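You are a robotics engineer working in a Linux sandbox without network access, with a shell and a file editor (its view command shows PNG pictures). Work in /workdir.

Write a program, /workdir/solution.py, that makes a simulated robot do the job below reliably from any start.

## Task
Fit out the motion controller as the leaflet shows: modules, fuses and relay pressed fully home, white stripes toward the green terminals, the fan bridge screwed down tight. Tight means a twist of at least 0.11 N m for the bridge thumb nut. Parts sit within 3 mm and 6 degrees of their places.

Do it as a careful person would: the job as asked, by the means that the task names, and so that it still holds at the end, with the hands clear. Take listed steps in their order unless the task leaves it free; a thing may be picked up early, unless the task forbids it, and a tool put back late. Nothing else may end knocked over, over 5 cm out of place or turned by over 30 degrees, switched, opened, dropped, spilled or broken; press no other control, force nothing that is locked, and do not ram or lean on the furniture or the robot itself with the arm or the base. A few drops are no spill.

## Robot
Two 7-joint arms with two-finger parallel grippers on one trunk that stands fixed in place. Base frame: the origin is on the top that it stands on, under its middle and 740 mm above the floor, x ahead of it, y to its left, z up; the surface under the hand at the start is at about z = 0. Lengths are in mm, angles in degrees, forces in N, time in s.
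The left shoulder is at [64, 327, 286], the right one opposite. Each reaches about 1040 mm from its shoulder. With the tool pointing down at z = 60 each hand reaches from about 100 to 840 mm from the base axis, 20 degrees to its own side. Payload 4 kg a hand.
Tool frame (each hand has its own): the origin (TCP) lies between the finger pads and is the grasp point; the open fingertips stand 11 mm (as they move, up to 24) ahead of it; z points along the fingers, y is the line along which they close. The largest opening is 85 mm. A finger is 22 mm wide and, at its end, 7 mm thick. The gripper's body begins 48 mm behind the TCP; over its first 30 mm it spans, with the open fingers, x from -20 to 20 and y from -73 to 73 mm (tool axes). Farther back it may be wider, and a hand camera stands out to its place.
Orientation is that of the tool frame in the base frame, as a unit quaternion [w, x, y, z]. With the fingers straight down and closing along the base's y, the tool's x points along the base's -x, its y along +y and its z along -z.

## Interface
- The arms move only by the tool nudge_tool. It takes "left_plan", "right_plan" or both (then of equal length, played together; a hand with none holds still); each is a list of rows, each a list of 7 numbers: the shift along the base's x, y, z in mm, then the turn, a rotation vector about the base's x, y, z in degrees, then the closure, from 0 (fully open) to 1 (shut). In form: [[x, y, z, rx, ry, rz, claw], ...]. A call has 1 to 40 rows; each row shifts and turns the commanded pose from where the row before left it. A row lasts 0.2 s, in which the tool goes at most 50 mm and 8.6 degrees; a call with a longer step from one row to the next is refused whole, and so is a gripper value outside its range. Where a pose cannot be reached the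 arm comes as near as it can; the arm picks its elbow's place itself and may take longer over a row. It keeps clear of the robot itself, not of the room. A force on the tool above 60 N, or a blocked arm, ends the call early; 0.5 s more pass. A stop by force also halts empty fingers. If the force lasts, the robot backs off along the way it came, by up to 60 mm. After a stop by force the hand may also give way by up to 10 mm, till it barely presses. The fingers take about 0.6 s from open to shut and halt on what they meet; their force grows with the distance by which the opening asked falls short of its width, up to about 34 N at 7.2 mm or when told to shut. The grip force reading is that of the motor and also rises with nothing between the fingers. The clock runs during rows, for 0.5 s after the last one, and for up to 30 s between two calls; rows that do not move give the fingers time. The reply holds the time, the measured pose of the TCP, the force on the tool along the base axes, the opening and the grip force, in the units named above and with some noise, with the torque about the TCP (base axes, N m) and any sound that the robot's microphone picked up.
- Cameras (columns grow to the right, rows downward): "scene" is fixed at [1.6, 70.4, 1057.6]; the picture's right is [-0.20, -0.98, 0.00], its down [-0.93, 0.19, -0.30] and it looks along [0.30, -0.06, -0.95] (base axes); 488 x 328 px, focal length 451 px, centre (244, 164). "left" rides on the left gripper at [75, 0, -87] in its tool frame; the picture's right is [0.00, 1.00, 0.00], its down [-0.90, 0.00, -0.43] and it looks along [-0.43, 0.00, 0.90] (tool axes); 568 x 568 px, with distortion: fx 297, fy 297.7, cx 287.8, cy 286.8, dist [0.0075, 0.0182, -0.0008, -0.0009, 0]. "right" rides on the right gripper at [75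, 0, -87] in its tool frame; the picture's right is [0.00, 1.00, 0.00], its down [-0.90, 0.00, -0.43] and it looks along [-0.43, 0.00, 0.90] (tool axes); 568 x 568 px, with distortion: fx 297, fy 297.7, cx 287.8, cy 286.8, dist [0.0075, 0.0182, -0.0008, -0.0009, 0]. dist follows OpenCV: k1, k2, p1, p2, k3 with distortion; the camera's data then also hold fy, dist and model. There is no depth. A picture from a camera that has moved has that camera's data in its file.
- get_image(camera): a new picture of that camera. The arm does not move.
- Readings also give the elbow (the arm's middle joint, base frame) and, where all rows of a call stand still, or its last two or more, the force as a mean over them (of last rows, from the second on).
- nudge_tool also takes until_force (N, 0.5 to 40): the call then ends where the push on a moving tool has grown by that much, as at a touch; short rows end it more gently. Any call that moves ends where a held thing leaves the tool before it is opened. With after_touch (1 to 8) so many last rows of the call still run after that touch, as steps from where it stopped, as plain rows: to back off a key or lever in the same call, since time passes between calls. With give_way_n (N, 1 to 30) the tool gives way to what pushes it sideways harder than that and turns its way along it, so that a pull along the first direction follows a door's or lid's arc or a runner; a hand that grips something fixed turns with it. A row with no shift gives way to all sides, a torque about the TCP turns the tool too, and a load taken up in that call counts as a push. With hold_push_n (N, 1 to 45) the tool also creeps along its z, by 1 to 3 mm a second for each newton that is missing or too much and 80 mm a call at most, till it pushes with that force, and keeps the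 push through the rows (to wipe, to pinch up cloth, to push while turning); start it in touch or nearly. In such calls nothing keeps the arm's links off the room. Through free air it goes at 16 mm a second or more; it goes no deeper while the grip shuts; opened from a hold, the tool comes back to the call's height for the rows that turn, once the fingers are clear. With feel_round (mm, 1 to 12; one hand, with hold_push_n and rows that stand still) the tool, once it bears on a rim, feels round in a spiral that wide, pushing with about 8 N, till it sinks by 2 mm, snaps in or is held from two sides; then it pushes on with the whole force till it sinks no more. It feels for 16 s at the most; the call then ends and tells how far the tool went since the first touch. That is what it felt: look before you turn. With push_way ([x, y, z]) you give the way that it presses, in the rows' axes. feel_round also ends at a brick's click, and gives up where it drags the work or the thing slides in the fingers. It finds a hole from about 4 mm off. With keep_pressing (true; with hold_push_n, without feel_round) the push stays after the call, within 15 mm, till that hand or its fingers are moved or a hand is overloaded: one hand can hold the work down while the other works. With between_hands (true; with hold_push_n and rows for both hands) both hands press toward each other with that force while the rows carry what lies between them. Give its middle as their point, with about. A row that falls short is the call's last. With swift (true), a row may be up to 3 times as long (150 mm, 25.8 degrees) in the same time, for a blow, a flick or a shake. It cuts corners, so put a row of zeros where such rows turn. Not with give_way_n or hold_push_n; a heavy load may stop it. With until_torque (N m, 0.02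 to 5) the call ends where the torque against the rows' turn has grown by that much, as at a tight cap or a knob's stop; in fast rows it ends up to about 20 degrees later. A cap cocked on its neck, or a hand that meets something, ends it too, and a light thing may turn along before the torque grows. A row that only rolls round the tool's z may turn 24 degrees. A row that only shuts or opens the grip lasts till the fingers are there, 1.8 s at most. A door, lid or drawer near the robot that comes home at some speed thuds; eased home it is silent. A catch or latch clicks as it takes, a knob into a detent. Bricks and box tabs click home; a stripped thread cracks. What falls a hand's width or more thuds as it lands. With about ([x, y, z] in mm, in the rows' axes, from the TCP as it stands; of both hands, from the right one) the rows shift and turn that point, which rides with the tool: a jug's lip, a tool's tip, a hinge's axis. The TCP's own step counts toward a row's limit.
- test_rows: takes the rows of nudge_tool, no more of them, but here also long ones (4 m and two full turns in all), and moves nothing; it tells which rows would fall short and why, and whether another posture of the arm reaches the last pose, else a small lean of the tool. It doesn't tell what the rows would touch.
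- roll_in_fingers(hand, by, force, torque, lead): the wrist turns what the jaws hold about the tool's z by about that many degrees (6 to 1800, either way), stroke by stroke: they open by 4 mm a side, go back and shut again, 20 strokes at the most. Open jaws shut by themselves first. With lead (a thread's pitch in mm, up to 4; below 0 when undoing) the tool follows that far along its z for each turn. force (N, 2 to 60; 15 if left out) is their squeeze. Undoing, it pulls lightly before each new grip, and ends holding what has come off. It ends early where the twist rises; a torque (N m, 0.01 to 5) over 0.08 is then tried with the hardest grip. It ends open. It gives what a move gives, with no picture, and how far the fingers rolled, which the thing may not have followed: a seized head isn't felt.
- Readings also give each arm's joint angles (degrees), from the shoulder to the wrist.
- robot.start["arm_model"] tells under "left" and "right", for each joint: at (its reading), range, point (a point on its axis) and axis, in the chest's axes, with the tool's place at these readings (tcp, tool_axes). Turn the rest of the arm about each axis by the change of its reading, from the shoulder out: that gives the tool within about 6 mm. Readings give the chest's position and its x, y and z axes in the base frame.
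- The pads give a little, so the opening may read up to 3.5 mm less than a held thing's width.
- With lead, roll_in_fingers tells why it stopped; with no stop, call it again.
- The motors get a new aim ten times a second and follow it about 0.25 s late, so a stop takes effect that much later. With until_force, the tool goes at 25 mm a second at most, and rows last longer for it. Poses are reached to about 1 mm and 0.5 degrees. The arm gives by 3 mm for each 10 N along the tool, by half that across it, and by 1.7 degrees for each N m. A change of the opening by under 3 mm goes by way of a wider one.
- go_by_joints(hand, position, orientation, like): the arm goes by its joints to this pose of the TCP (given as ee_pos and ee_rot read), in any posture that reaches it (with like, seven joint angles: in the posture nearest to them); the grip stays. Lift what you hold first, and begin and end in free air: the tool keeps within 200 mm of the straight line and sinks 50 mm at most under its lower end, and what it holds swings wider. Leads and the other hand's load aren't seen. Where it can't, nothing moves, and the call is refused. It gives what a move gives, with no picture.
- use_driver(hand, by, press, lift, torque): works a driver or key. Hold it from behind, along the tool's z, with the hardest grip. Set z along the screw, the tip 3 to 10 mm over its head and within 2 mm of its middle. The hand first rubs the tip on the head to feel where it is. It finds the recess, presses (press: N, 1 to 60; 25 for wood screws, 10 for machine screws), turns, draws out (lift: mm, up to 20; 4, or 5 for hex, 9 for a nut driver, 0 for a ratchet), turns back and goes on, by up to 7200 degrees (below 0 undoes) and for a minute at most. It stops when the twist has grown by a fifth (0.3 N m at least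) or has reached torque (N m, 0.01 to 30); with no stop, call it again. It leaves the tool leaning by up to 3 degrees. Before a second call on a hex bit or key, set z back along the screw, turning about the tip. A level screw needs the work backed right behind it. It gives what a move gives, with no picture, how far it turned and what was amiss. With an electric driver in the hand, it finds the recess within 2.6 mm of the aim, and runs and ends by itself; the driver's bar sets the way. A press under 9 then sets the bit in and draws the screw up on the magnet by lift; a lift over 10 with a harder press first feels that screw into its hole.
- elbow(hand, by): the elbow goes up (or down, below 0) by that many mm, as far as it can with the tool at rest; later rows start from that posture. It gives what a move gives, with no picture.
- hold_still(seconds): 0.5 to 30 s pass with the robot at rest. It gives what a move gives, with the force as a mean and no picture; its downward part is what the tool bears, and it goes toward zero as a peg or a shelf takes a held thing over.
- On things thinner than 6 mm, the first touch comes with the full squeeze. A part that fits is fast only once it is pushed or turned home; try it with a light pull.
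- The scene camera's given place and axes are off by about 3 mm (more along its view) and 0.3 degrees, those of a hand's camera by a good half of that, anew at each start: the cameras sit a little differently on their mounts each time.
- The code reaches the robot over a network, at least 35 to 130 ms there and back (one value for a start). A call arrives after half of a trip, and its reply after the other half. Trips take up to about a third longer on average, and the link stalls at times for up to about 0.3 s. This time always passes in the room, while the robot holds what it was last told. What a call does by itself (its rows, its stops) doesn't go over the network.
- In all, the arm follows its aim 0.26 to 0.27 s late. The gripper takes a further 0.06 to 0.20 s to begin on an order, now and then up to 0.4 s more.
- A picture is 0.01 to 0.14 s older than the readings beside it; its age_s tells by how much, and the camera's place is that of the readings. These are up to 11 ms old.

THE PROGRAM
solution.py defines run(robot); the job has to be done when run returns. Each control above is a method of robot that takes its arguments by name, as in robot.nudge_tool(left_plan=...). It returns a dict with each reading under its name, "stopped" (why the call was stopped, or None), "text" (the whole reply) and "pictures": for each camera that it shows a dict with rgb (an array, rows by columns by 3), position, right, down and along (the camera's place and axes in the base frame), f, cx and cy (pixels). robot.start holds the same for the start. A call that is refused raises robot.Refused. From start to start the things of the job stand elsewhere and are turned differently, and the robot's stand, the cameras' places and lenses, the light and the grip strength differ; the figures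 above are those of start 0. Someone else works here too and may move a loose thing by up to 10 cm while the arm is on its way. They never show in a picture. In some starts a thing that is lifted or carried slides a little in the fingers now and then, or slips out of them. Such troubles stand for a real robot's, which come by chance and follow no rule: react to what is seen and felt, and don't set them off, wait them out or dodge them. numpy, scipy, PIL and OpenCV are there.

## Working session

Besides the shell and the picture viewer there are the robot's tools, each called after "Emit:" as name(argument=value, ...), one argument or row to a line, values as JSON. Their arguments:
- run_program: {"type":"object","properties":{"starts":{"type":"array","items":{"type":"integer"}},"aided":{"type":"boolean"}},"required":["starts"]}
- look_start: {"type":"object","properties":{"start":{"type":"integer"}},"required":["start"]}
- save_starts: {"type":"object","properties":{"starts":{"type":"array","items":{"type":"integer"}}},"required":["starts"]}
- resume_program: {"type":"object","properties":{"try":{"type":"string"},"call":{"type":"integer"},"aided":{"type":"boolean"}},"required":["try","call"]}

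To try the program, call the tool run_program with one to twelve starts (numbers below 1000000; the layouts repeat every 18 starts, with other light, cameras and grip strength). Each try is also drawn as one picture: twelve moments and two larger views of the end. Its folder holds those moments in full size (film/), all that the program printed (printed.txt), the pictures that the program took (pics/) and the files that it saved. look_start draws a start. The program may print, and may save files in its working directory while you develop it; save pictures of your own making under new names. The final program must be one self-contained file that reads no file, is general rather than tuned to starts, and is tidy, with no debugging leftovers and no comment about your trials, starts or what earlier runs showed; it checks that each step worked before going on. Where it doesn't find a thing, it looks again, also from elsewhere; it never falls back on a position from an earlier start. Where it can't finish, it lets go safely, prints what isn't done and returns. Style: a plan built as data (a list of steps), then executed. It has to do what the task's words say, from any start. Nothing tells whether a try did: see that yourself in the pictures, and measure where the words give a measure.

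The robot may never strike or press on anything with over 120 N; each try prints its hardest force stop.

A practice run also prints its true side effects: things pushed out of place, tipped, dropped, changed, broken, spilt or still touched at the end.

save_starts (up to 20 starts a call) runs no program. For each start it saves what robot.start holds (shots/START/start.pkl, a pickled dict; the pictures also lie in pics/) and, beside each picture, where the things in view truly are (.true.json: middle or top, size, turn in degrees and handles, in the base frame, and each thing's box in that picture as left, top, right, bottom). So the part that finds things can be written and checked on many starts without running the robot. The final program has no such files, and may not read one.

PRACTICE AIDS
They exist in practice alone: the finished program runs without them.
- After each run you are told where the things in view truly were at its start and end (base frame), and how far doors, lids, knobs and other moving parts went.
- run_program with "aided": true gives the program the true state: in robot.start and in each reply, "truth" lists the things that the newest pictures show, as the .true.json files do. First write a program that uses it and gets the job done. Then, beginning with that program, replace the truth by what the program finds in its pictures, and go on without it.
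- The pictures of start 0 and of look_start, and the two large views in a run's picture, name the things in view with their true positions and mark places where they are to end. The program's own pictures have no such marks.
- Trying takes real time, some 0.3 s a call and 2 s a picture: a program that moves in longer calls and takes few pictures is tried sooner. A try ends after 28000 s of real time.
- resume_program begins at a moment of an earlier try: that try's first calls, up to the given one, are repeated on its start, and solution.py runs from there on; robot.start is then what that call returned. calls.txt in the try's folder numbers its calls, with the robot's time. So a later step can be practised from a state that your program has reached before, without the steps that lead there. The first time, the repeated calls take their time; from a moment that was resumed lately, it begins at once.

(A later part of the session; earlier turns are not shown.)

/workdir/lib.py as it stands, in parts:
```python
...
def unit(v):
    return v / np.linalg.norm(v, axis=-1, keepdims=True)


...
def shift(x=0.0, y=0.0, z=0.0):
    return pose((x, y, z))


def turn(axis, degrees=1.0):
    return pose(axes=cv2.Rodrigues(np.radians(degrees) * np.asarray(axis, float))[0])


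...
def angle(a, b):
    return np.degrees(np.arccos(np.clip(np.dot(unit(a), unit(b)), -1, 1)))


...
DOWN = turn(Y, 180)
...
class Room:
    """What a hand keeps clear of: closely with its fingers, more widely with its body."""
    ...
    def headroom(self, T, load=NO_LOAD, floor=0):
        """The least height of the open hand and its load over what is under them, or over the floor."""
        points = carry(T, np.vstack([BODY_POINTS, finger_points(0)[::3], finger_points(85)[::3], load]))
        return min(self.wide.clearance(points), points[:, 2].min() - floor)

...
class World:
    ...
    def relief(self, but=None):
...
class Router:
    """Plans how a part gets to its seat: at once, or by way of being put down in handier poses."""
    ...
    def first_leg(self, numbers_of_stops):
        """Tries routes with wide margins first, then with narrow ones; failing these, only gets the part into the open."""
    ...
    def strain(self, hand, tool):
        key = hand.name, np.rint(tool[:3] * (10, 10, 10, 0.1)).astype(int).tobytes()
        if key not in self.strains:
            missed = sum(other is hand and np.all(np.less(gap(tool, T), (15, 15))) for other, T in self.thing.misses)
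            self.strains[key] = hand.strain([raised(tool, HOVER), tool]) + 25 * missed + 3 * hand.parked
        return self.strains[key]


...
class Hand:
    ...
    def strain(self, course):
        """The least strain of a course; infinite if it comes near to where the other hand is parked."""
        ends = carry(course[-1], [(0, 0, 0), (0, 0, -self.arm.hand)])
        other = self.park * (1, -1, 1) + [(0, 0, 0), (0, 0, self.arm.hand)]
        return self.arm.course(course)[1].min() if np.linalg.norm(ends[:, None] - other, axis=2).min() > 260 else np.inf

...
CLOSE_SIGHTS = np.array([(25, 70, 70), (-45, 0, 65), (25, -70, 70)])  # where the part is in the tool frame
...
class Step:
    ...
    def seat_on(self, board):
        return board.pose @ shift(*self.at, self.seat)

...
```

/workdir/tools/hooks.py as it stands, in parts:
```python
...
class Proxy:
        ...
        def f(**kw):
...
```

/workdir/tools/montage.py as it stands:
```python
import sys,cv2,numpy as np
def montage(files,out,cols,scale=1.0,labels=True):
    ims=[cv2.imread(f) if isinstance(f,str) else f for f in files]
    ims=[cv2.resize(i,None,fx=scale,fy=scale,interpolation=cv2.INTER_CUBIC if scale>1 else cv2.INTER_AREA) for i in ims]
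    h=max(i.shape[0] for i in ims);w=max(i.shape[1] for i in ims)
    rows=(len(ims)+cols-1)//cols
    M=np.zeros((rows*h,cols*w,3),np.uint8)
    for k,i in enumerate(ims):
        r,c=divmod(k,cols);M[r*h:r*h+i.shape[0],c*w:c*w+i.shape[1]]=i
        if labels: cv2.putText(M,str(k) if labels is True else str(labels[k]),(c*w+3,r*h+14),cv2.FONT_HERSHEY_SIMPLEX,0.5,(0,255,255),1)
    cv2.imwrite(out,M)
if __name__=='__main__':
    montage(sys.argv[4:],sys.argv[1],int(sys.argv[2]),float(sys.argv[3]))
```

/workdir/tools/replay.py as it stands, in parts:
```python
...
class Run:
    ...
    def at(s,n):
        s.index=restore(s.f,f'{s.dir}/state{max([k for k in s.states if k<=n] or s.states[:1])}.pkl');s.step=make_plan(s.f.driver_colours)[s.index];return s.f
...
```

```bash
cd /workdir && cat src/j_handling.py tools/hooks.py
```

```text
# ---------------------------------------------------------------- handling parts

@dataclass
class Hold:
    """A part in a hand."""

    thing: Thing
    leg: Leg
    inside: np.ndarray  # the part's pose in the tool frame

    @property
    def hand(self):
        return self.leg.hand

    @property
    def pose(self):
        return self.hand.tool @ self.inside

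    @property
    def firm(self):
        return self.hand.claw == 1 and self.leg.widths[0] < self.hand.width < self.leg.widths[1]

    def tool_for(self, T):
        return T @ inv(self.inside)

    def above(self, T):
        return self.pose[2, 3] - T[2, 3]

    def lower(self, T, touch):
        """Goes straight down till the part touches, at the latest somewhat under the height of T."""
        self.hand.move(shift(z=-self.above(T) - 0.45 * touch) @ self.hand.aim, step=3, touch=touch)


def press(hold, seat):
    """Presses a module, relay or fuse into its socket. One that is in it already may have snapped before."""
    hand, fresh = hold.hand, hold.above(seat) > 2
    hand.snapped = False
    hold.lower(seat, 12)
    if not hand.snapped and hold.above(seat) > 3:
        hand.push_down(18, feel=3)
    if hold.above(seat) < 4:
        hand.push_down(14, [STILL] * 4)
    if not hand.snapped and hold.above(seat) < 4:
        hand.push_down(28)
    if not hand.snapped and (fresh or hold.above(seat) > 1):
        raise Failed("it did not snap into its socket")


def slide(hold, seat, short=0):
    """Slides a part down its studs to so far short of its seat, feeling round wherever it catches."""
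    for _ in range(4):
        hold.lower(seat, 4)
        if hold.above(seat) < short + 1.3:
            return
        hold.hand.push_down(9, feel=3)
    raise Failed("it did not slide down")


def screw(hold, seat):
    """Puts a thumb nut on its thread and turns it tight."""
    slide(hold, seat, THREAD_LENGTH + 1)
    if not any(hold.hand.roll(1300, THREAD_PITCH, NUT_TORQUE) for _ in range(3)):
        raise Failed("it did not get tight")


class Fitter(Scout):
    """Picks parts up, turns them over where need be, and brings them home."""

    def pick(self, thing, leg):
        """Shuts a hand on a part, after a last look."""
        hand, tool = leg.hand, leg.start @ leg.grasp
        self.go(hand, leg.courses)
        start = self.seen_at(hand.look(), thing, leg.start, (0.5, 0.5, 0.001, 0.001, 0.001, 1.5))
        if start is None or np.any(np.greater(gap(start, leg.start), (2.5, 8))):
            raise Failed("it is not where it was")
        tool = start @ leg.grasp
        hand.grip(leg.opening)
        hand.move(raised(tool, 35))
        try:
            hand.move(tool, step=4, touch=4)
            if gap(hand.tool, tool)[0] > (2 if hand.stopped else 4):
                raise Failed("the fingers met something" if hand.stopped else "the arm fell short of it")
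            hand.grip(0)
            hold = Hold(thing, replace(leg, start=start), inv(hand.tool) @ start)
            hold.inside = shift(y=-(hold.inside @ leg.grasp)[1, 3]) @ hold.inside
            if not hold.firm:
                raise Failed(f"the fingers shut to {hand.width:.0f} mm, which doesn't fit the part")
        except Failed:
            self.withdraw(leg)
            raise
        return hold

    def withdraw(self, leg):
        leg.hand.grip(leg.opening)
        leg.hand.move(raised(leg.hand.aim, 65), step=15)

    def bring(self, hold, T, height):
        """Lifts the part and takes it to that height over a pose."""
        hand, tool = hold.hand, hold.tool_for(T)
        hold.thing.driven = False
        hand.move(raised(hand.aim, 10), step=5, touch=5)
        if hand.stopped:
            raise Failed("it is stuck")
        hand.move(raised(hand.aim, LIFT - 10), step=15)
        shape = hold.thing.kind.shape
        load = carry(hold.inside, box_points(shape.low, shape.high, 10))
        hand.travel([(0, [raised(tool, max(height, LIFT)), tool])], Room(self.world.relief(hold.thing)), load)
        if not hold.firm:
            raise Failed("it slipped out of the fingers")
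        if height < LIFT:
            hand.move(raised(tool, height), step=5, touch=5)
        if hand.stopped and gap(hand.tool, tool)[0] > 7:
            raise Failed("something is in the way")

    def look_in_hand(self, hold):
        """Corrects the part's pose in the hand, freely if it is seen to have slid. Returns the view."""
        hand, shape = hold.hand, hold.thing.kind.shape
        view, spreads = hand.look(), ((0.4, 0.3, 0.3, 0.4, 0.6, 0.6), (4, 0.4, 4, 0.6, 1.5, 0.8))
        poses = [refine([view], [shape], hold.pose, spread, hand.tool, strict=True) for spread in spreads]
        hold.inside = inv(hand.tool) @ poses[np.argmin(mismatches([view], shape, poses) + (0, 0.12))]
        return view.behind([(shape, hold.pose)])

    def put_down(self, hold, T):
        self.bring(hold, T, 8)
        hold.hand.move(raised(hold.tool_for(T), -3), step=3, touch=2.5)

    def line_up(self, hold, step):
        """Takes the part to just over its socket or studs. Returns its seat."""
        board, hand, height = self.world.board, hold.hand, step.entry - step.seat
        local = inv(board.pose) @ hold.leg.target
        self.bring(hold, hold.leg.target, height + 12)
        self.follow_board(self.look_in_hand(hold))
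        tool = hold.tool_for(board.pose @ local)
        if np.any(np.greater(gap(tool, board.pose @ local @ hold.leg.grasp), (6, 14))):
            raise Failed("it has slid too far in the fingers")
        hand.move(shift(z=height + 4) @ tool)
        return board.pose @ local

    def carry_out(self, thing, leg, step):
        """One leg of the part's route. After a mishap the part goes back where it lay, unless it is in its place."""
        hold = self.pick(thing, leg)
        try:
            if leg.last:
                step.means(hold, leg.target if step.entered(self.world.board, thing.pose) else self.line_up(hold, step))
                thing.driven = True
            else:
                self.put_down(hold, leg.target)
                thing.mishaps = 0
        except Failed:
            if hold.firm and not step.entered(self.world.board, hold.pose):
                with contextlib.suppress(Failed):
                    self.put_down(hold, hold.leg.start)
            raise
        finally:
            thing.pose = hold.pose
            if not step.entered(self.world.board, hold.pose):
                thing.pose = thing.kind.settled(hold.pose, float(self.world.ground().under(thing.centre)))
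            self.withdraw(leg)

    def check(self, hand, thing, step):
        """Looks whether the part that the hand has just left is home."""
        hand.grip(FULL_OPENING)
        view, board = hand.look(), self.world.board
        self.follow_board(view.behind([(thing.kind.shape, thing.pose)]))
        seat = min(thing.kind.twins(step.seat_on(board)), key=lambda T: gap(T, thing.pose)[1])
        T = self.seen_at(view, thing, seat, (0.15, 0.15, 3, 1, 1, 1))
        if T is None or not step.home(board, T):
            raise Failed("it is not seen to be home")
        thing.pose, thing.fitted = seat, True

    def choose(self, step):
        """The part for a step: one that is in its place already, else the one that promises least trouble."""
        board = self.world.board
        things = [thing for thing in self.world.loose if thing.kind.name == step.part]
        if not things:
            raise Lost("it is not to be seen")
        return min(things, key=lambda thing: np.linalg.norm(thing.centre - step.seat_on(board)[:3, 3]) + 60 * thing.mishaps
                   + 2 * angle(thing.kind.plain(thing.pose)[:3, 2], Z) - 1000 * step.entered(board, thing.pose))

    def next_leg(self, thing, step):
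        """The part to move next, and how: the one for the step or, if no hand can get at it, one beside it."""
        world, kind = self.world, thing.kind
        tilts = np.array([angle(T[:3, 2], Z) for T in (np.eye(4), *kind.rests)]) - angle(thing.pose[:3, 2], Z)
        if step.entered(world.board, thing.pose):
            stops = (0,)
        elif np.abs(tilts).min() < 4 or kind.shape.radius > 50:
            stops = (0, 1, 2, 3) if thing.mishaps < 4 else ()
        else:
            stops = (1, 0, 2, 3) if thing.mishaps < 4 else ()
        for part in (thing, *world.beside(thing)):
            leg = Router(world, self.hands, part, step.seat_on(world.board)).first_leg(stops if part is thing else ())
            if leg:
                return part, leg
        thing.mishaps += 1
        raise Failed("no hand can get hold of it where it lies")

    def advance(self, step):
        """Takes a part one leg further. Tells whether the step is done."""
        thing, board = self.choose(step), self.world.board
        self.inspect(thing)
        if thing.driven and step.home(board, thing.pose):
            thing.pose, thing.fitted = step.seat_on(board), True
            return True
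        thing, leg = self.next_leg(thing, step)
        try:
            self.carry_out(thing, leg, step)
        except Failed:
            thing.mishaps += 1
            thing.misses += [(leg.hand, T @ leg.grasp) for T in (leg.start, leg.target)]
            raise
        if leg.last:
            self.check(leg.hand, thing, step)
        return leg.last


# ================================================================ DEV HOOKS
LIMIT_MIN, STEPS, DROPS = eval(open('/workdir/tmp/dev.txt').read())
import pickle, time, traceback, resource
np.set_printoptions(suppress=True, linewidth=200, precision=1)
_N = {'red driver module':'red driver','purple driver module':'purple driver','processor module':'processor','radio module':'radio','brass spacer':'spacer','bridge thumb nut':'thumb nut','motion controller':'controller'}
class D: n = 0; t = 0; truth = None; looks = []; f = None; joints = {}; a = q = 0; t0 = time.time(); limit = LIMIT_MIN * 60
def log(*a):
    if D.f is None: D.f = open('log.txt', 'w')
    print(f'{D.n:4d} {D.t:6.0f}', *a, file=D.f, flush=True)
class Proxy:
    def __init__(s, r): s.r = r; s.start = r.start; s.Refused = r.Refused
    def __getattr__(s, name):
        def f(**kw):
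            try: rep = getattr(s.r, name)(**kw)
            except s.r.Refused as e:
                log('REFUSED', name, str(e)[:150], np.array(kw.get('position', 0)), np.array(kw.get('like', 0)), 'from', D.joints.get(kw.get('hand'))); raise
            if name == 'test_rows': D.n += 1; 'short' in rep['text'] and log('short', rep['text'][-150:]); return rep
            D.n += 1; dt = rep.get('time_s', D.t) - D.t; D.t += dt
            if name == 'get_image': D.truth = rep.get('truth'); return rep
            h = kw.get('hand') or ('left' if 'left_plan' in kw else 'right')
            D.joints[h] = np.array(rep[h + '_joint angles'])
            extra = [l[:70] for l in rep['text'].split('\n') if not l.startswith(('left_', 'right_', 'chest', 'time_s', 'left j', 'right j', 'truth'))]
            opts = {k: v for k, v in kw.items() if k in ('until_force', 'hold_push_n', 'feel_round', 'by')}
            log('   .', name[:5], h[0], opts or '', np.array(rep[h + '_ee_pos']), 'F', np.array(rep[h + '_wrist_force']), 'w', rep[h + '_width'], extra or '', f'{dt:.0f}s' if name[0] == 'g' else '')
            return rep
        return f
def versus(kind, T):
    c = carry(T, kind.shape.centre); yaw = np.degrees(np.arctan2(T[1, 0], T[0, 0])); s = f'{c} T{angle(T[:3, 2], Z):.0f} yaw{yaw:.0f}'
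    ts = [t for t in D.truth or [] if _N.get(t['name'], t['name']) == kind.name]
    if ts:
        t = min(ts, key=lambda t: np.linalg.norm(c - t['centre'])); s += f" | err {c - t['centre']} true T{t.get('tilt')} yaw{t.get('yaw')}"
    return s
def wrap(owner, name, after=None, before=None):
    old = owner[name] if isinstance(owner, dict) else getattr(owner, name)
    def new(*a, **k):
        t0 = time.process_time(); b = before(*a, **k) if before else None
        try: r = old(*a, **k)
        except Failed as e: log('FAIL in', name, ':', e); raise
        if after: after(r, time.process_time() - t0, b, *a, **k)
        return r
    owner.__setitem__(name, new) if isinstance(owner, dict) else setattr(owner, name, new)
def _look(v, dt, b, hand):
    D.looks.append(dict(n=D.n, hand=hand.name, tool=v.tool, width=hand.width, truth=D.truth)); v.n = D.n
    with open('looks.pkl', 'ab') as f: pickle.dump(D.looks[-1], f)
wrap(Hand, 'look', _look)
wrap(globals(), 'locate', lambda T, dt, b, views, kind, T0, *a: log('locate', kind.name, f'q{D.q:.1f} a{D.a:.2f}', 'NONE near ' + versus(kind, T0) if T is None else versus(kind, T), f'{dt:.0f}s'))
wrap(globals(), 'agreement', lambda m, *a: setattr(D, 'a', m))
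wrap(globals(), 'present', None, lambda *a: setattr(D, 'a', 0))
def _tl(T): return round(angle(T[:3, 2], -Z))
wrap(Router, 'first_leg', lambda g, dt, b, r, n: log('NO LEG') if g is None else log('leg', g.hand.name, 'last' if g.last else f'to {g.target[:3, 3]}', f'c{g.cost:.0f}+{g.whole_cost - g.cost:.0f} tilts {_tl(g.start @ g.grasp)},{_tl(g.target @ g.grasp)} w{g.widths[0]:.0f}-{g.widths[1]:.0f} o{g.opening:.1f}', 'grasp', g.grasp[:3, 3], f'{dt:.0f}s'))
wrap(Fitter, 'look_in_hand', lambda v, dt, b, s, h: log('in hand', offset_from(h.inside, b, carry(b, h.thing.kind.shape.centre)), versus(h.thing.kind, h.pose)), lambda s, h: h.inside.copy())
wrap(Scout, 'seen_at', lambda T, dt, b, s, v, th, T0, sp: log('seen', th.kind.name, None if T is None else offset_from(T, T0, carry(T0, th.kind.shape.centre)), f'q{D.q:.1f} a{D.a:.2f}'))
wrap(globals(), 'judge', lambda m, *a: setattr(D, 'q', m.quality))
wrap(Hold, 'lower', lambda r, dt, b, h, T, touch: log('lowered', (inv(T) @ h.pose)[:3, 3]))
wrap(Fitter, 'withdraw', None, lambda s, leg: log('release', (inv(leg.target) @ leg.hand.tool @ inv(leg.grasp))[:3, 3]))
def _late(*a):
    if time.time() - D.t0 > D.limit: raise Timeout
wrap(Scout, 'survey', None, _late)
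wrap(Scout, 'survey', lambda r, dt, b, s, p: log('survey', f'{dt:.0f}s', s.driver_colours, [(t.kind.name, t.centre.round()[:2].tolist()) for t in s.world.things if not t.fitted], [h.camera.blur for h in s.hands]))
wrap(Hand, 'detour', lambda r, dt, b, h, *a: log('detour', h.joints, f'{dt:.0f}s'))
_nudge, _dice = Hand.nudge, np.random.default_rng()
def _dropping(s, rows, aim=None, **o):
    if s.claw == 1 and len(rows) > 3 and not any(o.values()) and _dice.random() < DROPS * len(rows) / 30:
        k = _dice.integers(2, len(rows)); plan = s.plan(rows[:k]); plan[s.name + '_plan'][-1][6] = 0.3; log('INJECTED DROP')
        s.call(s.robot.nudge_tool, None, **plan); s.turn_joints(s.tool, s.joints); raise Failed('it slipped out of the fingers (injected)')
    return _nudge(s, rows, aim, **o)
Hand.nudge = _dropping
wrap(Hand, 'glide', lambda r, dt, b, h, c, room, load, way: log('glide', bool(r), way, np.array(gap(h.tool, c[0])), h.joints))
wrap(Hand, 'swing', lambda r, dt, b, h, *a: r and log('swing', 'LOADED' * (h.claw == 1), h.joints))
class Timeout(Exception): pass
def snapshot(s, step):
    w = s.world
    pickle.dump(dict(n=D.n, t=D.t, step=str(step), index=make_plan(s.driver_colours).index(step), colours=s.driver_colours, surveys=s.surveys, table={k: np.packbits(v) for k, v in vars(w.table).items()},
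        things=[(t.kind.name, t.pose, t.driven, t.fitted, t.mishaps, [(h.name, T) for h, T in t.misses]) for t in w.things],
        hands=[(h.camera.mount, h.camera.gain, h.camera.blur, h.aim, h.claw, h.parked, h.joints, h.tool) for h in s.hands]), open(f'state{D.n}.pkl', 'wb'))
    log('=====', step, resource.getrusage(0).ru_maxrss // 1024, 'MB', f'real {time.time() - D.t0:.0f} cpu {time.process_time():.0f}')
    if time.time() - D.t0 > D.limit: raise Timeout
wrap(Fitter, 'advance', None, snapshot)
def restore(s, path):
    S = pickle.load(open(path, 'rb')); table = Table.__new__(Table)
    for k, v in S['table'].items(): setattr(table, k, np.unpackbits(v)[:GRID[..., 0].size].reshape(GRID.shape[:2]) > 0)
    s.world, s.driver_colours, s.surveys = World(table), S['colours'], S['surveys']; hs = {h.name: h for h in s.hands}
    s.world.things = [Thing(KINDS[n], T, d, f, *k, misses=[(hs[h], P) for h, P in m]) for n, T, d, f, *k, m in S['things']]
    for h, v in zip(s.hands, S['hands']): h.camera.mount, h.camera.gain, h.camera.blur, h.aim, h.claw, h.parked, h.joints, h.tool = v
    D.n, D.t = S['n'], S['t']; return S['index']
_run = run
def run(robot):
    robot = Proxy(robot)
    try:
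        if 'arm_model' in robot.start:
            pickle.dump({k: v for k, v in robot.start.items() if k != 'pictures'} | dict(pictures={h: dict(robot.start['pictures'][h], rgb=np.zeros((568, 568, 0))) for h in HANDS}), open('start.pkl', 'wb'))
            if STEPS is None: return _run(robot)
            fitter = Fitter(robot); first_survey(fitter); plan = make_plan(fitter.driver_colours)
            for k in STEPS:
                if not execute(fitter, plan[k]): break
                print('Fitted', plan[k])
            return
        folder, n, count = open('/workdir/tmp/resume.txt').read().split()[:3]
        first = pickle.load(open(f'/workdir/runs/{folder}/start.pkl', 'rb')); pickle.dump(first, open('start.pkl', 'wb'))
        robot.start = first | robot.start | dict(pictures=first['pictures']); fitter = Fitter(robot)
        k = restore(fitter, f'/workdir/runs/{folder}/state{n}.pkl')
        for step in make_plan(fitter.driver_colours)[k:k + int(count)]:
            if not execute(fitter, step): break
            print('Fitted', step)
    except Timeout: print('dev time limit')
    except Exception: log(traceback.format_exc()); raise
```

```bash
cd /workdir && grep -n -B3 -A14 '===== thumb nut' runs/016_start16/log.txt | head -90 | cut -c1-260; grep survey runs/016_start16/log.txt | head -2 | cut -c1-900
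```

```text
173- 177    355    . nudge l  [247.2  73.2 132.5] F [ 0.4  0.8 -0.2] w 84.4  
174- 178    355 seen controller [ 0.3  0.3  0.   0.   0.  -0. ] q2.0 a0.00
175- 178    355 seen fan bridge [-0.2 -0.3 -0.   0.8  0.8 -0.1] q1.2 a0.00
176: 178    355 ===== thumb nut (first stud) 205 MB real 620 cpu 103
177- 178    355 detour [ 45.5  17.1  -9.9 125.    4.6  37.6  -0.1] 0s
178- 178    355 detour [ 45.5  17.1  -9.9 125.    4.6  37.6  -0.1] 0s
179- 178    355 detour [ 45.5  17.1  -9.9 125.    4.6  37.6  -0.1] 0s
180- 178    355 FAIL in advance : the arm found no way there
181: 178    355 ===== thumb nut (first stud) 205 MB real 621 cpu 103
182- 178    355 detour [ 45.5  17.1  -9.9 125.    4.6  37.6  -0.1] 0s
183- 178    355 detour [ 45.5  17.1  -9.9 125.    4.6  37.6  -0.1] 0s
184- 178    355 detour [ 45.5  17.1  -9.9 125.    4.6  37.6  -0.1] 0s
185- 178    355 FAIL in advance : the arm found no way there
186: 178    355 ===== thumb nut (first stud) 205 MB real 622 cpu 104
187- 178    355 detour [ 45.5  17.1  -9.9 125.    4.6  37.6  -0.1] 0s
188- 178    355 detour [ 45.5  17.1  -9.9 125.    4.6  37.6  -0.1] 0s
189- 178    355 detour [ 45.5  17.1  -9.9 125.    4.6  37.6  -0.1] 0s
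190- 178    355 FAIL in advance : the arm found no way there
191: 178    355 ===== thumb nut (first stud) 205 MB real 623 cpu 104
192- 178    355 detour [ 45.5  17.1  -9.9 125.    4.6  37.6  -0.1] 0s
193- 178    355 detour [ 45.5  17.1  -9.9 125.    4.6  37.6  -0.1] 0s
194- 178    355 detour [ 45.5  17.1  -9.9 125.    4.6  37.6  -0.1] 0s
195- 178    355 FAIL in advance : the arm found no way there
196- 180    361    . nudge l  [402.7 419.1 239.4] F [0.6 1.  0. ] w 84.4  
197- 181    362    . go_by l  [402.6 418.9 239.5] F [0.  0.4 0.6] w 84.4  1s
198- 181    362 glide True False [0.7 0.3] [-35.6  12.2 -25.  107.3   5.9  61.6 117.6]
199- 184    365    . nudge l  [385.5 243.7 238.5] F [-0.6 -0.6 -0.6] w 84.4  
200- 185    366    . go_by l  [385.5 243.6 239.7] F [-0.4  0.7 -0.5] w 84.4  1s
201- 185    366 glide True False [0.4 0.3] [-16.8  11.5 -36.7 109.6   7.4  61.5 108.2]
202- 188    369    . nudge l  [345.3  16.5 238.6] F [ 0.3  0.6 -0.9] w 84.4  
203- 189    370    . go_by l  [347.2  13.8 239.7] F [-0.3 -0.3  0.2] w 84.4  1s
204- 189    370 glide True False [0.5 0.1] [ 22.9  23.7 -35.3  94.3  14.7  66.6  44.3]
205- 192    374    . nudge l  [ 324.7 -101.8  239.2] F [ 0.4 -0.1 -0.6] w 84.4  
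--
260- 262    517    . go_by l  [241.3  99.1 129.9] F [-0.5  0.1  0.6] w 84.4  1s
261- 262    517 glide True True [0.7 0.3] [ 35.8  15.6 -36.3 135.7  44.7  34.6  71.3]
262- 263    517 survey 61s ['red', 'purple', 'red', 'purple', 'purple'] [('controller', [233.0, 99.0]), ('module tray', [290.0, 340.0]), ('fan tray', [297.0, -126.0]), ('processor', [407.0, 257.0]), ('relay', [151.0, 404.0]), ('radio', [411.0, 388.0]), ('purpl
263: 263    517 ===== thumb nut (first stud) 208 MB real 859 cpu 166
264- 263    517 detour [ 35.8  15.6 -36.3 135.7  44.7  34.6  71.3] 0s
265- 263    517 detour [ 35.8  15.6 -36.3 135.7  44.7  34.6  71.3] 0s
266- 263    517 detour [ 35.8  15.6 -36.3 135.7  44.7  34.6  71.3] 0s
267- 263    517 FAIL in advance : the arm found no way there
268: 263    517 ===== thumb nut (first stud) 208 MB real 860 cpu 166
269- 263    517 detour [ 35.8  15.6 -36.3 135.7  44.7  34.6  71.3] 0s
270- 263    517 detour [ 35.8  15.6 -36.3 135.7  44.7  34.6  71.3] 0s
271- 263    517 detour [ 35.8  15.6 -36.3 135.7  44.7  34.6  71.3] 0s
272- 263    517 FAIL in advance : the arm found no way there
273: 263    517 ===== thumb nut (first stud) 208 MB real 860 cpu 167
274- 263    517 detour [ 35.8  15.6 -36.3 135.7  44.7  34.6  71.3] 0s
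275- 263    517 detour [ 35.8  15.6 -36.3 135.7  44.7  34.6  71.3] 0s
276- 263    517 detour [ 35.8  15.6 -36.3 135.7  44.7  34.6  71.3] 0s
277- 263    517 FAIL in advance : the arm found no way there
278: 263    517 ===== thumb nut (first stud) 208 MB real 860 cpu 167
279- 263    517 detour [ 35.8  15.6 -36.3 135.7  44.7  34.6  71.3] 0s
280- 263    517 detour [ 35.8  15.6 -36.3 135.7  44.7  34.6  71.3] 0s
281- 263    517 detour [ 35.8  15.6 -36.3 135.7  44.7  34.6  71.3] 0s
282- 263    517 FAIL in advance : the arm found no way there
283- 265    551    . nudge l  [403.  450.8 239.2] F [-0.2  0.4  0.1] w 84.4  
284- 266    552    . go_by l  [403.  453.6 240. ] F [ 0.6 -0.1  0.4] w 84.4  1s
285- 266    552 glide True False [0.7 0.1] [-25.4  12.3  -6.6 105.8   1.6  62.1 125.3]
286- 269    555    . nudge l  [393.4 225.9 238.1] F [ 0.7  0.3 -0.2] w 84.4  
287- 270    556    . go_by l  [392.9 227.1 239.6] F [ 1.3 -0.3  0.3] w 84.4  1s
288- 270    556 glide True False [0.7 0.1] [  2.4  10.8 -17.3 108.3   3.8  61.3  70.8]
289- 273    559    . nudge l  [381.4  18.9 238.3] F [ 0.  -0.1  0.2] w 84.4  
290- 274    559    . go_by l  [379.9  16.1 239.9] F [-0.1  0.   0.3] w 84.4  1s
291- 274    559 glide True False [0.3 0.1] [ 25.   25.3 -28.5  90.3  12.7  67.8  69.3]
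292- 277    563    . nudge l  [271.1 -90.  239.6] F [ 0.1  0.7 -0.3] w 84.4  
--
348- 348    709    . go_by l  [237.5 100.5 129.9] F [-0.5  0.2  0.3] w 84.4  1s
349- 348    709 glide True True [0.9 0.2] [ 36.1  15.2 -35.9 136.   43.7  34.2  72.1]
350- 349    709 survey 55s ['red', 'purple', 'red', 'purple', 'purple'] [('controller', [231.0, 99.0]), ('module tray', [290.0, 340.0]), ('fan tray', [298.0, -126.0]), ('processor', [407.0, 255.0]), ('relay', [147.0, 403.0]), ('purple driver', [353.0, 424.0]),
351: 349    709 ===== thumb nut (first stud) 208 MB real 1123 cpu 222
352- 349    709 detour [ 36.1  15.2 -35.9 136.   43.7  34.2  72.1] 0s
353- 349    709 detour [ 36.1  15.2 -35.9 136.   43.7  34.2  72.1] 0s
354- 349    709 detour [ 36.1  15.2 -35.9 136.   43.7  34.2  72.1] 0s
355- 349    709 FAIL in advance : the arm found no way there
356: 349    709 ===== thumb nut (first stud) 208 MB real 1124 cpu 223
357- 349    709 detour [ 36.1  15.2 -35.9 136.   43.7  34.2  72.1] 0s
358- 349    709 detour [ 36.1  15.2 -35.9 136.   43.7  34.2  72.1] 0s
359- 349    709 detour [ 36.1  15.2 -35.9 136.   43.7  34.2  72.1] 0s
360- 349    709 FAIL in advance : the arm found no way there
361: 349    709 ===== thumb nut (first stud) 208 MB real 1124 cpu 223
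362- 349    709 detour [ 36.1  15.2 -35.9 136.   43.7  34.2  72.1] 0s
363- 349    709 detour [ 36.1  15.2 -35.9 136.   43.7  34.2  72.1] 0s
364- 349    709 detour [ 36.1  15.2 -35.9 136.   43.7  34.2  72.1] 0s
365- 349    709 FAIL in advance : the arm found no way there
366: 349    709 ===== thumb nut (first stud) 208 MB real 1125 cpu 224
367- 349    709 detour [ 36.1  15.2 -35.9 136.   43.7  34.2  72.1] 0s
368- 349    709 detour [ 36.1  15.2 -35.9 136.   43.7  34.2  72.1] 0s
369- 349    709 detour [ 36.1  15.2 -35.9 136.   43.7  34.2  72.1] 0s
  86    173 survey 78s ['red', 'purple', 'red', 'purple', 'purple'] [('controller', [230.0, 97.0]), ('module tray', [291.0, 339.0]), ('fan bridge', [328.0, -250.0]), ('fan tray', [298.0, -125.0]), ('processor', [408.0, 254.0]), ('relay', [148.0, 405.0]), ('purple driver', [250.0, 400.0]), ('purple driver', [353.0, 424.0]), ('thumb nut', [152.0, -172.0]), ('red driver', [267.0, 459.0]), ('purple driver', [336.0, 498.0]), ('radio', [411.0, 386.0]), ('yellow fuse', [299.0, 486.0]), ('thumb nut', [106.0, -86.0]), ('red driver', [422.0, 152.0]), ('blue fuse', [374.0, 74.0]), ('spacer', [379.0, -6.0]), ('spacer', [392.0, -117.0])] [0.4, 0.4]
 263    517 survey 61s ['red', 'purple', 'red', 'purple', 'purple'] [('controller', [233.0, 99.0]), ('module tray', [290.0, 340.0]), ('fan tray', [297.0, -126.0]), ('processor', [407.0, 257.0]), ('relay', [151.0, 404.0]), ('radio', [411.0, 388.0]), ('purple driver', [250.0, 401.0]), ('thumb nut', [107.0, -86.0]), ('red driver', [266.0, 460.0]), ('red driver', [422.0, 152.0]), ('blue fuse', [376.0, 74.0]), ('purple driver', [353.0, 424.0]), ('purple driver', [337.0, 499.0]), ('thumb nut', [152.0, -172.0]), ('yellow fuse', [300.0, 486.0])] [0.4, 0.4]
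```

```bash
cd /workdir && cat tools/replay.py; ls runs/016_start16 | head -50
```

```text
import sys,glob,pickle,os;sys.path.insert(0,'/workdir/tools');sys.path.insert(0,'/workdir')
import devlib
from devlib import *
from devlib import _N
from montage import montage
import data
from data import bright
devlib.D.f=open(os.devnull,'w')
class R: pass
class Run:
    def __init__(s,name):
        s.dir=f'/workdir/runs/{name}';s.looks={}
        with open(s.dir+'/looks.pkl','rb') as f:
            while True:
                try: l=pickle.load(f);s.looks[l['n']]=l
                except EOFError: break
        s.states=sorted(int(os.path.basename(p)[5:-4]) for p in glob.glob(s.dir+'/state*.pkl'))
        r=R();r.start=pickle.load(open(s.dir+'/start.pkl','rb'));s.f=Fitter(r);s.hands={h.name:h for h in s.f.hands}
        pics=sorted(glob.glob(s.dir+'/pics/*.png'),key=lambda p:int(os.path.basename(p).split('_')[0]));pics=[p for p in pics if not os.path.basename(p).startswith('000')]
        s.pics=dict(zip(sorted(s.looks),pics))
    def at(s,n):
        s.index=restore(s.f,f'{s.dir}/state{max([k for k in s.states if k<=n] or s.states[:1])}.pkl');s.step=make_plan(s.f.driver_colours)[s.index];return s.f
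    def view(s,n):
        l=s.looks[n];rgb=cv2.imread(s.pics[n])[...,::-1].copy();devlib.D.truth=l['truth']
        v=View(s.hands[l['hand']].camera,rgb,l['tool']).behind([(hand_shape(l['width']),l['tool'])]);v.n=n;return v
    def views(s,a,b): return [s.view(n) for n in sorted(s.looks) if a<=n<=b]
    def near(s,name,p=None):
        ts=[t for t in s.f.world.things if t.kind.name==name];return ts[0] if p is None else min(ts,key=lambda t:np.linalg.norm(t.centre[:2]-p[:2]))
def crop(v,c,half=30,size=220):
    p=v.project(np.array(c,float));k=half*v.camera.focal[0]/max(carry(inv(v.eye),c)[2],30)
    M=np.array([[size/2/k,0,size/2-p[0]*size/2/k],[0,size/2/k,size/2-p[1]*size/2/k]])
    return bright(cv2.warpAffine(v.rgb,M,(size,size),flags=cv2.INTER_CUBIC)*v.camera.gain*255,230),M
def outline(v,shape,T,c=None,half=30,size=220,im=None,col=(0,255,0)):
    c=carry(T,shape.centre) if c is None else c;im0,M=crop(v,c,half,size);im=im0 if im is None else im
    for _,o,b,t in shape.solids[-8:]:
        px=v.project(carry(T,[(*q,z) for q in o for z in(b,t)]))@M[:,:2].T+M[:,2];cv2.polylines(im,[cv2.convexHull(np.int32(px))],True,col,1)
    return im
calls.txt
film
film.png
log.txt
looks.pkl
pics
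printed.txt
solution.py
start.pkl
state113.pkl
state142.pkl
state178.pkl
state263.pkl
state349.pkl
state433.pkl
state86.pkl
```

View /workdir/runs/016_start16/film.png

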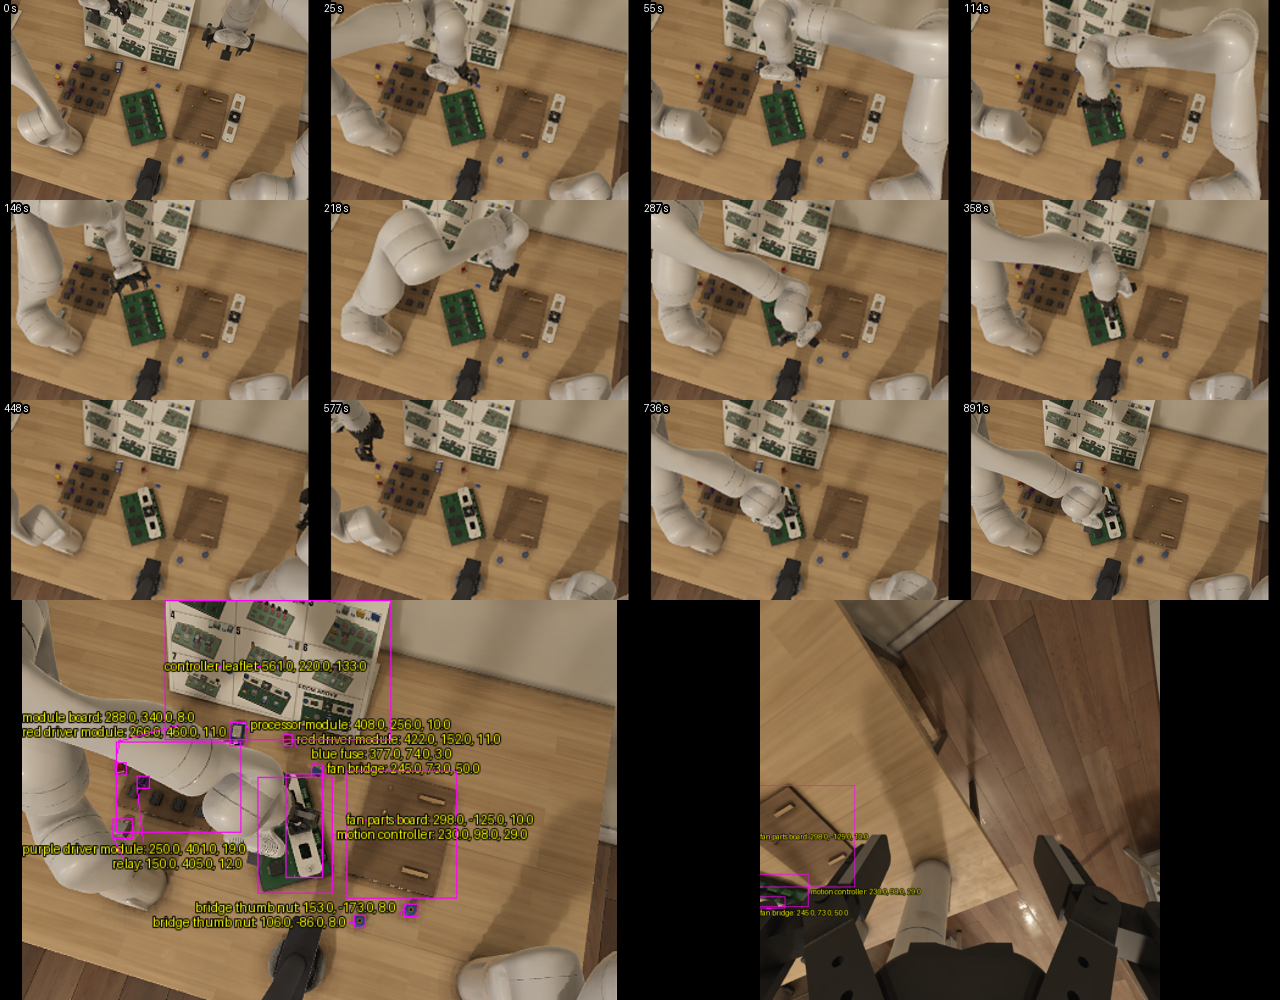

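```bash
cd /workdir && cat > tmp/t40.py <<'E'
import sys;sys.path.insert(0,'/workdir/tools')
from replay import *
r=Run('016_start16');f=r.at(178)
for t in f.world.things: 
    if t.kind.name=='thumb nut':
        print(t.centre)
        room,place=Room(f.world.relief()),t.centre
        for hand in f.hands:
            for lean in (0,20,-20,35,-35):
                out=[]
                for yaw in range(0,360,30):
                    outward = unit((place - hand.arm.shoulder) * (1, 1, 0))
                    frame = shift(*place) @ turn(np.cross(Z, outward), lean) @ turn(Z, yaw) @ DOWN
                    sights=CLOSE_SIGHTS
                    way = [frame @ shift(*-point) for ends in zip(sights, sights[1:]) for point in np.linspace(*ends, 6)]
                    lack = max(22 - min(room.headroom(T) for T in way), 0)
                    poses=[shift(z=lack) @ frame @ shift(*-sight) for sight in sights]
                    out.append(f'{lack:.0f}/{hand.strain(poses):.0f}')
                print(hand.name,lean,out)
        # can it be picked?
        leg=Router(f.world,f.hands,t,r.step.seat_on(f.world.board)).first_leg((0,1,2,3))
        print(leg and (leg.hand.name,leg.last,leg.cost,leg.whole_cost,angle((leg.start@leg.grasp)[:3,2],-Z)))
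E
OMP_NUM_THREADS=1 python tmp/t40.py; cat runs/016_start16/printed.txt | head -30
```

```text
[ 152.4  -172.44    8.16]
left 0 ['288/inf', '291/inf', '291/inf', '291/inf', '288/inf', '375/inf', '375/inf', '0/inf', '0/45', '0/inf', '375/inf', '375/inf']
left 20 ['378/inf', '332/inf', '343/inf', '364/inf', '376/inf', '407/inf', '417/inf', '308/inf', '295/inf', '323/inf', '404/inf', '418/inf']
left -20 ['1008/inf', '1029/inf', '1066/inf', '983/inf', '893/inf', '824/inf', '961/inf', '1076/inf', '1010/inf', '1011/inf', '1026/inf', '1018/inf']
left 35 ['412/inf', '374/inf', '389/inf', '388/inf', '407/inf', '433/inf', '450/inf', '350/inf', '338/inf', '380/inf', '428/inf', '451/inf']
left -35 ['1054/inf', '1083/inf', '1110/inf', '1044/inf', '1003/inf', '966/inf', '1022/inf', '1113/inf', '1079/inf', '1052/inf', '1074/inf', '1062/inf']
right 0 ['288/2', '291/9', '291/24', '291/16', '288/2', '375/35', '375/33', '0/inf', '0/inf', '0/inf', '375/33', '375/32']
right 20 ['7/1', '0/2', '1037/inf', '945/inf', '8/15', '7/9', '5/15', '1035/inf', '3/21', '0/9', '7/13', '988/inf']
right -20 ['382/17', '377/25', '349/50', '379/24', '384/19', '420/44', '419/inf', '335/15', '318/15', '335/15', '420/inf', '419/43']
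right 35 ['938/inf', '21/2', '1048/inf', '988/inf', '44/2', '42/0', '48/0', '22/2', '1020/inf', '22/1', '29/0', '993/inf']
right -35 ['422/inf', '408/inf', '400/inf', '411/inf', '422/inf', '454/inf', '453/inf', '391/inf', '354/inf', '391/inf', '456/inf', '454/inf']
('left', True, np.float64(50.55907529504898), np.float64(69.41246279903937), np.float64(1.6516922100602418))
[106.43 -85.76   8.71]
left 0 ['1059/inf', '1058/inf', '1068/inf', '1067/inf', '966/inf', '966/inf', '1029/inf', '1068/inf', '1058/inf', '1059/inf', '1050/inf', '1072/inf']
left 20 ['1041/inf', '1040/inf', '1050/inf', '348/inf', '290/inf', '304/inf', '1009/inf', '1051/inf', '1039/inf', '1039/inf', '948/inf', '946/inf']
left -20 ['1085/inf', '1098/inf', '1094/inf', '1085/inf', '1066/inf', '1041/inf', '1079/inf', '1093/inf', '1084/inf', '1081/inf', '1081/inf', '1088/inf']
left 35 ['402/inf', '1018/inf', '1012/inf', '399/inf', '383/inf', '392/inf', '435/inf', '1015/inf', '302/inf', '301/inf', '377/inf', '428/inf']
left -35 ['1107/inf', '1132/inf', '1119/inf', '1101/inf', '1079/inf', '1068/inf', '1127/inf', '1123/inf', '1106/inf', '1101/inf', '1094/inf', '1102/inf']
right 0 ['1059/inf', '1058/inf', '1068/inf', '1067/inf', '966/inf', '966/inf', '1029/inf', '1068/inf', '1058/inf', '1059/inf', '1050/inf', '1072/inf']
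right 20 ['1080/inf', '1093/inf', '1090/inf', '1078/inf', '1061/inf', '1020/inf', '1062/inf', '1086/inf', '1077/inf', '1076/inf', '1065/inf', '1084/inf']
right -20 ['1045/inf', '1047/inf', '1057/inf', '349/15', '305/8', '309/8', '1049/inf', '1057/inf', '1045/inf', '1044/inf', '954/inf', '1006/inf']
right 35 ['1100/inf', '1124/inf', '1108/inf', '1089/inf', '1059/inf', '1028/inf', '1019/inf', '1109/inf', '1094/inf', '1093/inf', '1074/inf', '1094/inf']
right -35 ['982/inf', '1028/inf', '1030/inf', '401/inf', '385/44', '389/33', '1040/inf', '1030/inf', '317/15', '917/inf', '924/inf', '434/inf']
('left', True, np.float64(42.795416240414674), np.float64(57.55198500031115), np.float64(5.779434733693934))
Fitted spacer (first stud)
Fitted spacer (second stud)
Fitted fan bridge (both studs)
thumb nut (first stud): the arm found no way there
thumb nut (first stud): the arm found no way there
thumb nut (first stud): the arm found no way there
thumb nut (first stud): the arm found no way there
thumb nut (first stud): the arm found no way there
thumb nut (first stud): the arm found no way there
thumb nut (first stud): the arm found no way there
thumb nut (first stud): the arm found no way there
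thumb nut (first stud): the arm found no way there
thumb nut (first stud): the arm found no way there
thumb nut (first stud): the arm found no way there
thumb nut (first stud): the arm found no way there
thumb nut (first stud): the arm found no way there
thumb nut (first stud): the arm found no way there
```

```bash
cd /workdir && for s in 9 0; do echo "#### $s"; awk '/===== thumb nut/{p=1} p' runs/016_start$s/log.txt | grep -E "=====|roll|seen|lowered|FAIL|hold_push|release|in hand" | cut -c1-330; done
```

```text
#### 9
 213    391 ===== thumb nut (first stud) 196 MB real 713 cpu 114
 225    406 seen thumb nut [ 0.2  0.1 -0.  -0.  -0.   0.3] q1.9 a0.00
 235    419 in hand [-0.3  0.2  0.2  0.1  0.3 -0. ] [ 460.9 -211.6   77.9] T0 yaw-59 | err [-0.1 -0.6 -0.1] true T0 yaw148.0
 235    419 seen controller [-0.7  0.6  0.   0.   0.   0.2] q2.1 a0.00
 237    423 lowered [0.6 0.4 5. ]
 238    485    . roll_ r {'by': 1300} [ 461.8 -210.1   79.1] F [0.4 0.4 0.1] w 33.4 ['fingers rolled: 950.0', 'strokes: 6'] 
 239    556    . roll_ r {'by': 1300} [ 461.7 -209.6   76.5] F [-0.1  0.4  0. ] w 33.4 ['fingers rolled: 900.0', 'strokes: 6'] 
 240    594    . roll_ r {'by': 1300} [ 462.1 -209.2   76. ] F [-0.1 -0.5 -0.1] w 34.0 ['fingers rolled: 321.0', 'strokes: 4', 'stopped: the twist at the wrist rose to the torque asked for'] 
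 240    594 release [-1.9  2.1  0.3]
 244    598 seen controller [0.7 0.1 0.  0.  0.  0.1] q1.9 a0.00
 244    598 seen thumb nut [ 0.   0.   0.8 -0.8  0.5 -0.3] q2.2 a0.00
 244    598 ===== thumb nut (second stud) 196 MB real 1037 cpu 120
 254    627 seen thumb nut [-0.2 -0.   0.   0.  -0.  -0.1] q1.7 a0.00
 264    646 release [0.4 1.8 0.1]
 266    649 ===== thumb nut (second stud) 199 MB real 1114 cpu 134
 279    668 seen thumb nut [ 0.1 -0.2  0.  -0.  -0.   0. ] q2.2 a0.00
 289    686 release [ 0.5 -0.4 -0.5]
 291    689 ===== thumb nut (second stud) 199 MB real 1175 cpu 140
 304    706 seen thumb nut [ 0.3  0.2 -0.  -0.  -0.  -0.1] q1.8 a0.00
 314    720 in hand [-0.3  0.2  0.1  0.   0.3  0. ] [ 277.8 -211.    77.4] T0 yaw61 | err [-0.2 -0.  -0.6] true T0 yaw133.0
 314    720 seen controller [-0.  -0.2  0.   0.   0.   0.3] q1.9 a0.00
 316    724 lowered [0.3 0.3 4.7]
 317    788    . roll_ r {'by': 1300} [ 277.5 -212.    81.8] F [-0.7  0.  -0.1] w 32.8 ['fingers rolled: 920.0', 'strokes: 6'] 
 318    860    . roll_ r {'by': 1300} [ 277.1 -211.7   80.6] F [0.3 0.2 0.6] w 32.8 ['fingers rolled: 900.0', 'strokes: 6'] 
 319    922    . roll_ r {'by': 1300} [ 276.7 -211.9   79.6] F [-0.7  0.3 -0.5] w 32.8 ['fingers rolled: 552.0', 'strokes: 6', 'stopped: the twist at the wrist rose to the torque asked for'] 
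 319    922 release [0.  1.2 3.9]
 323    927 seen controller [-0.7  0.1  0.   0.  -0.  -0.5] q1.9 a0.00
 323    927 seen thumb nut [ 0.   0.   0.9 -1.1 -0.2  0. ] q2.1 a0.00
#### 0
 175    351 ===== thumb nut (first stud) 197 MB real 620 cpu 110
 187    378 seen thumb nut [ 1.  -0.4 -0.  -0.   0.  -0.1] q2.0 a0.00
 197    395 release [-0.2  0.  -0.7]
 199    398 ===== thumb nut (first stud) 199 MB real 694 cpu 125
 212    421 seen thumb nut [-0.9  0.7  0.  -0.  -0.  -0.4] q1.8 a0.00
 222    435 in hand [-0.2 -0.3  0.2 -0.1  0.3  0. ] [394.6  20.1  77.1] T0 yaw123 | err [-0.4  0.1 -1.9] true T2 yaw168.0
 222    435 seen controller [ 0.6 -0.7 -0.  -0.  -0.  -0.2] q1.7 a0.00
 224    438 lowered [-0.4  0.4  3.8]
 225    500    . roll_ r {'by': 1300} [396.2  18.3  77.8] F [ 0.3  0.  -0.7] w 32.5 ['fingers rolled: 910.0', 'strokes: 6'] 
 226    571    . roll_ r {'by': 1300} [396.3  18.1  76.6] F [0.2 0.1 0.3] w 32.5 ['fingers rolled: 900.0', 'strokes: 6'] 
 227    618    . roll_ r {'by': 1300} [396.5  18.4  76.2] F [1.1 0.4 0.3] w 32.5 ['fingers rolled: 372.0', 'strokes: 5', 'stopped: the twist at the wrist rose to the torque asked for'] 
 227    618 release [-1.9  0.1  0.6]
 231    623 seen controller [ 0.5 -0.6 -0.  -0.  -0.  -0.1] q1.9 a0.00
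 231    623 seen thumb nut [-0.   0.2 -0.7 -0.8 -1.1  0.2] q2.1 a0.00
 231    623 ===== thumb nut (second stud) 199 MB real 1063 cpu 130
 243    639 seen thumb nut [-0.7 -0.1  0.   0.  -0.   0.4] q2.1 a0.00
 253    654 in hand [-2.3 -0.5  3.8  0.   1.3 -0.3] [210.4   8.2  74.2] T1 yaw-27 | err [-1.6 -1.8 -4.8] true T1 yaw-16.0
 253    654 seen controller [-1.  -0.1 -0.  -0.  -0.   0. ] q2.2 a0.00
 255    657 lowered [-0.4 -1.1  7.8]
 256    663    . nudge r {'hold_push_n': 9, 'feel_round': 3} [213.1   9.8  79.6] F [-0.3 -1.   0.9] w 21.5 ['the right tool went since the first touch: [-0.1, -2.6, -7.1]', 'stopped in row 7 (right hand): it sank and bears again, or is held fro'] 
 257    664 lowered [ 0.7 -3.   0.4]
 258    726    . roll_ r {'by': 1300} [213.5   8.6  78. ] F [0.8 0.9 0.8] w 32.5 ['fingers rolled: 920.0', 'strokes: 6'] 
 259    797    . roll_ r {'by': 1300} [213.3   9.4  76.5] F [ 0.3 -0.1  0.6] w 32.5 ['fingers rolled: 900.0', 'strokes: 6'] 
 260    835    . roll_ r {'by': 1300} [212.5   9.1  76.5] F [0.8 0.1 0.7] w 32.7 ['fingers rolled: 321.0', 'strokes: 4', 'stopped: the twist at the wrist rose to the torque asked for'] 
 260    835 release [ 0.3 -1.3  0.9]
 264    840 seen controller [ 0.8 -1.3  0.   0.  -0.   0.2] q1.7 a0.00
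 264    840 seen thumb nut [ 0.1 -0.  -0.3 -0.8  0.8 -0.1] q2.2 a0.00
```

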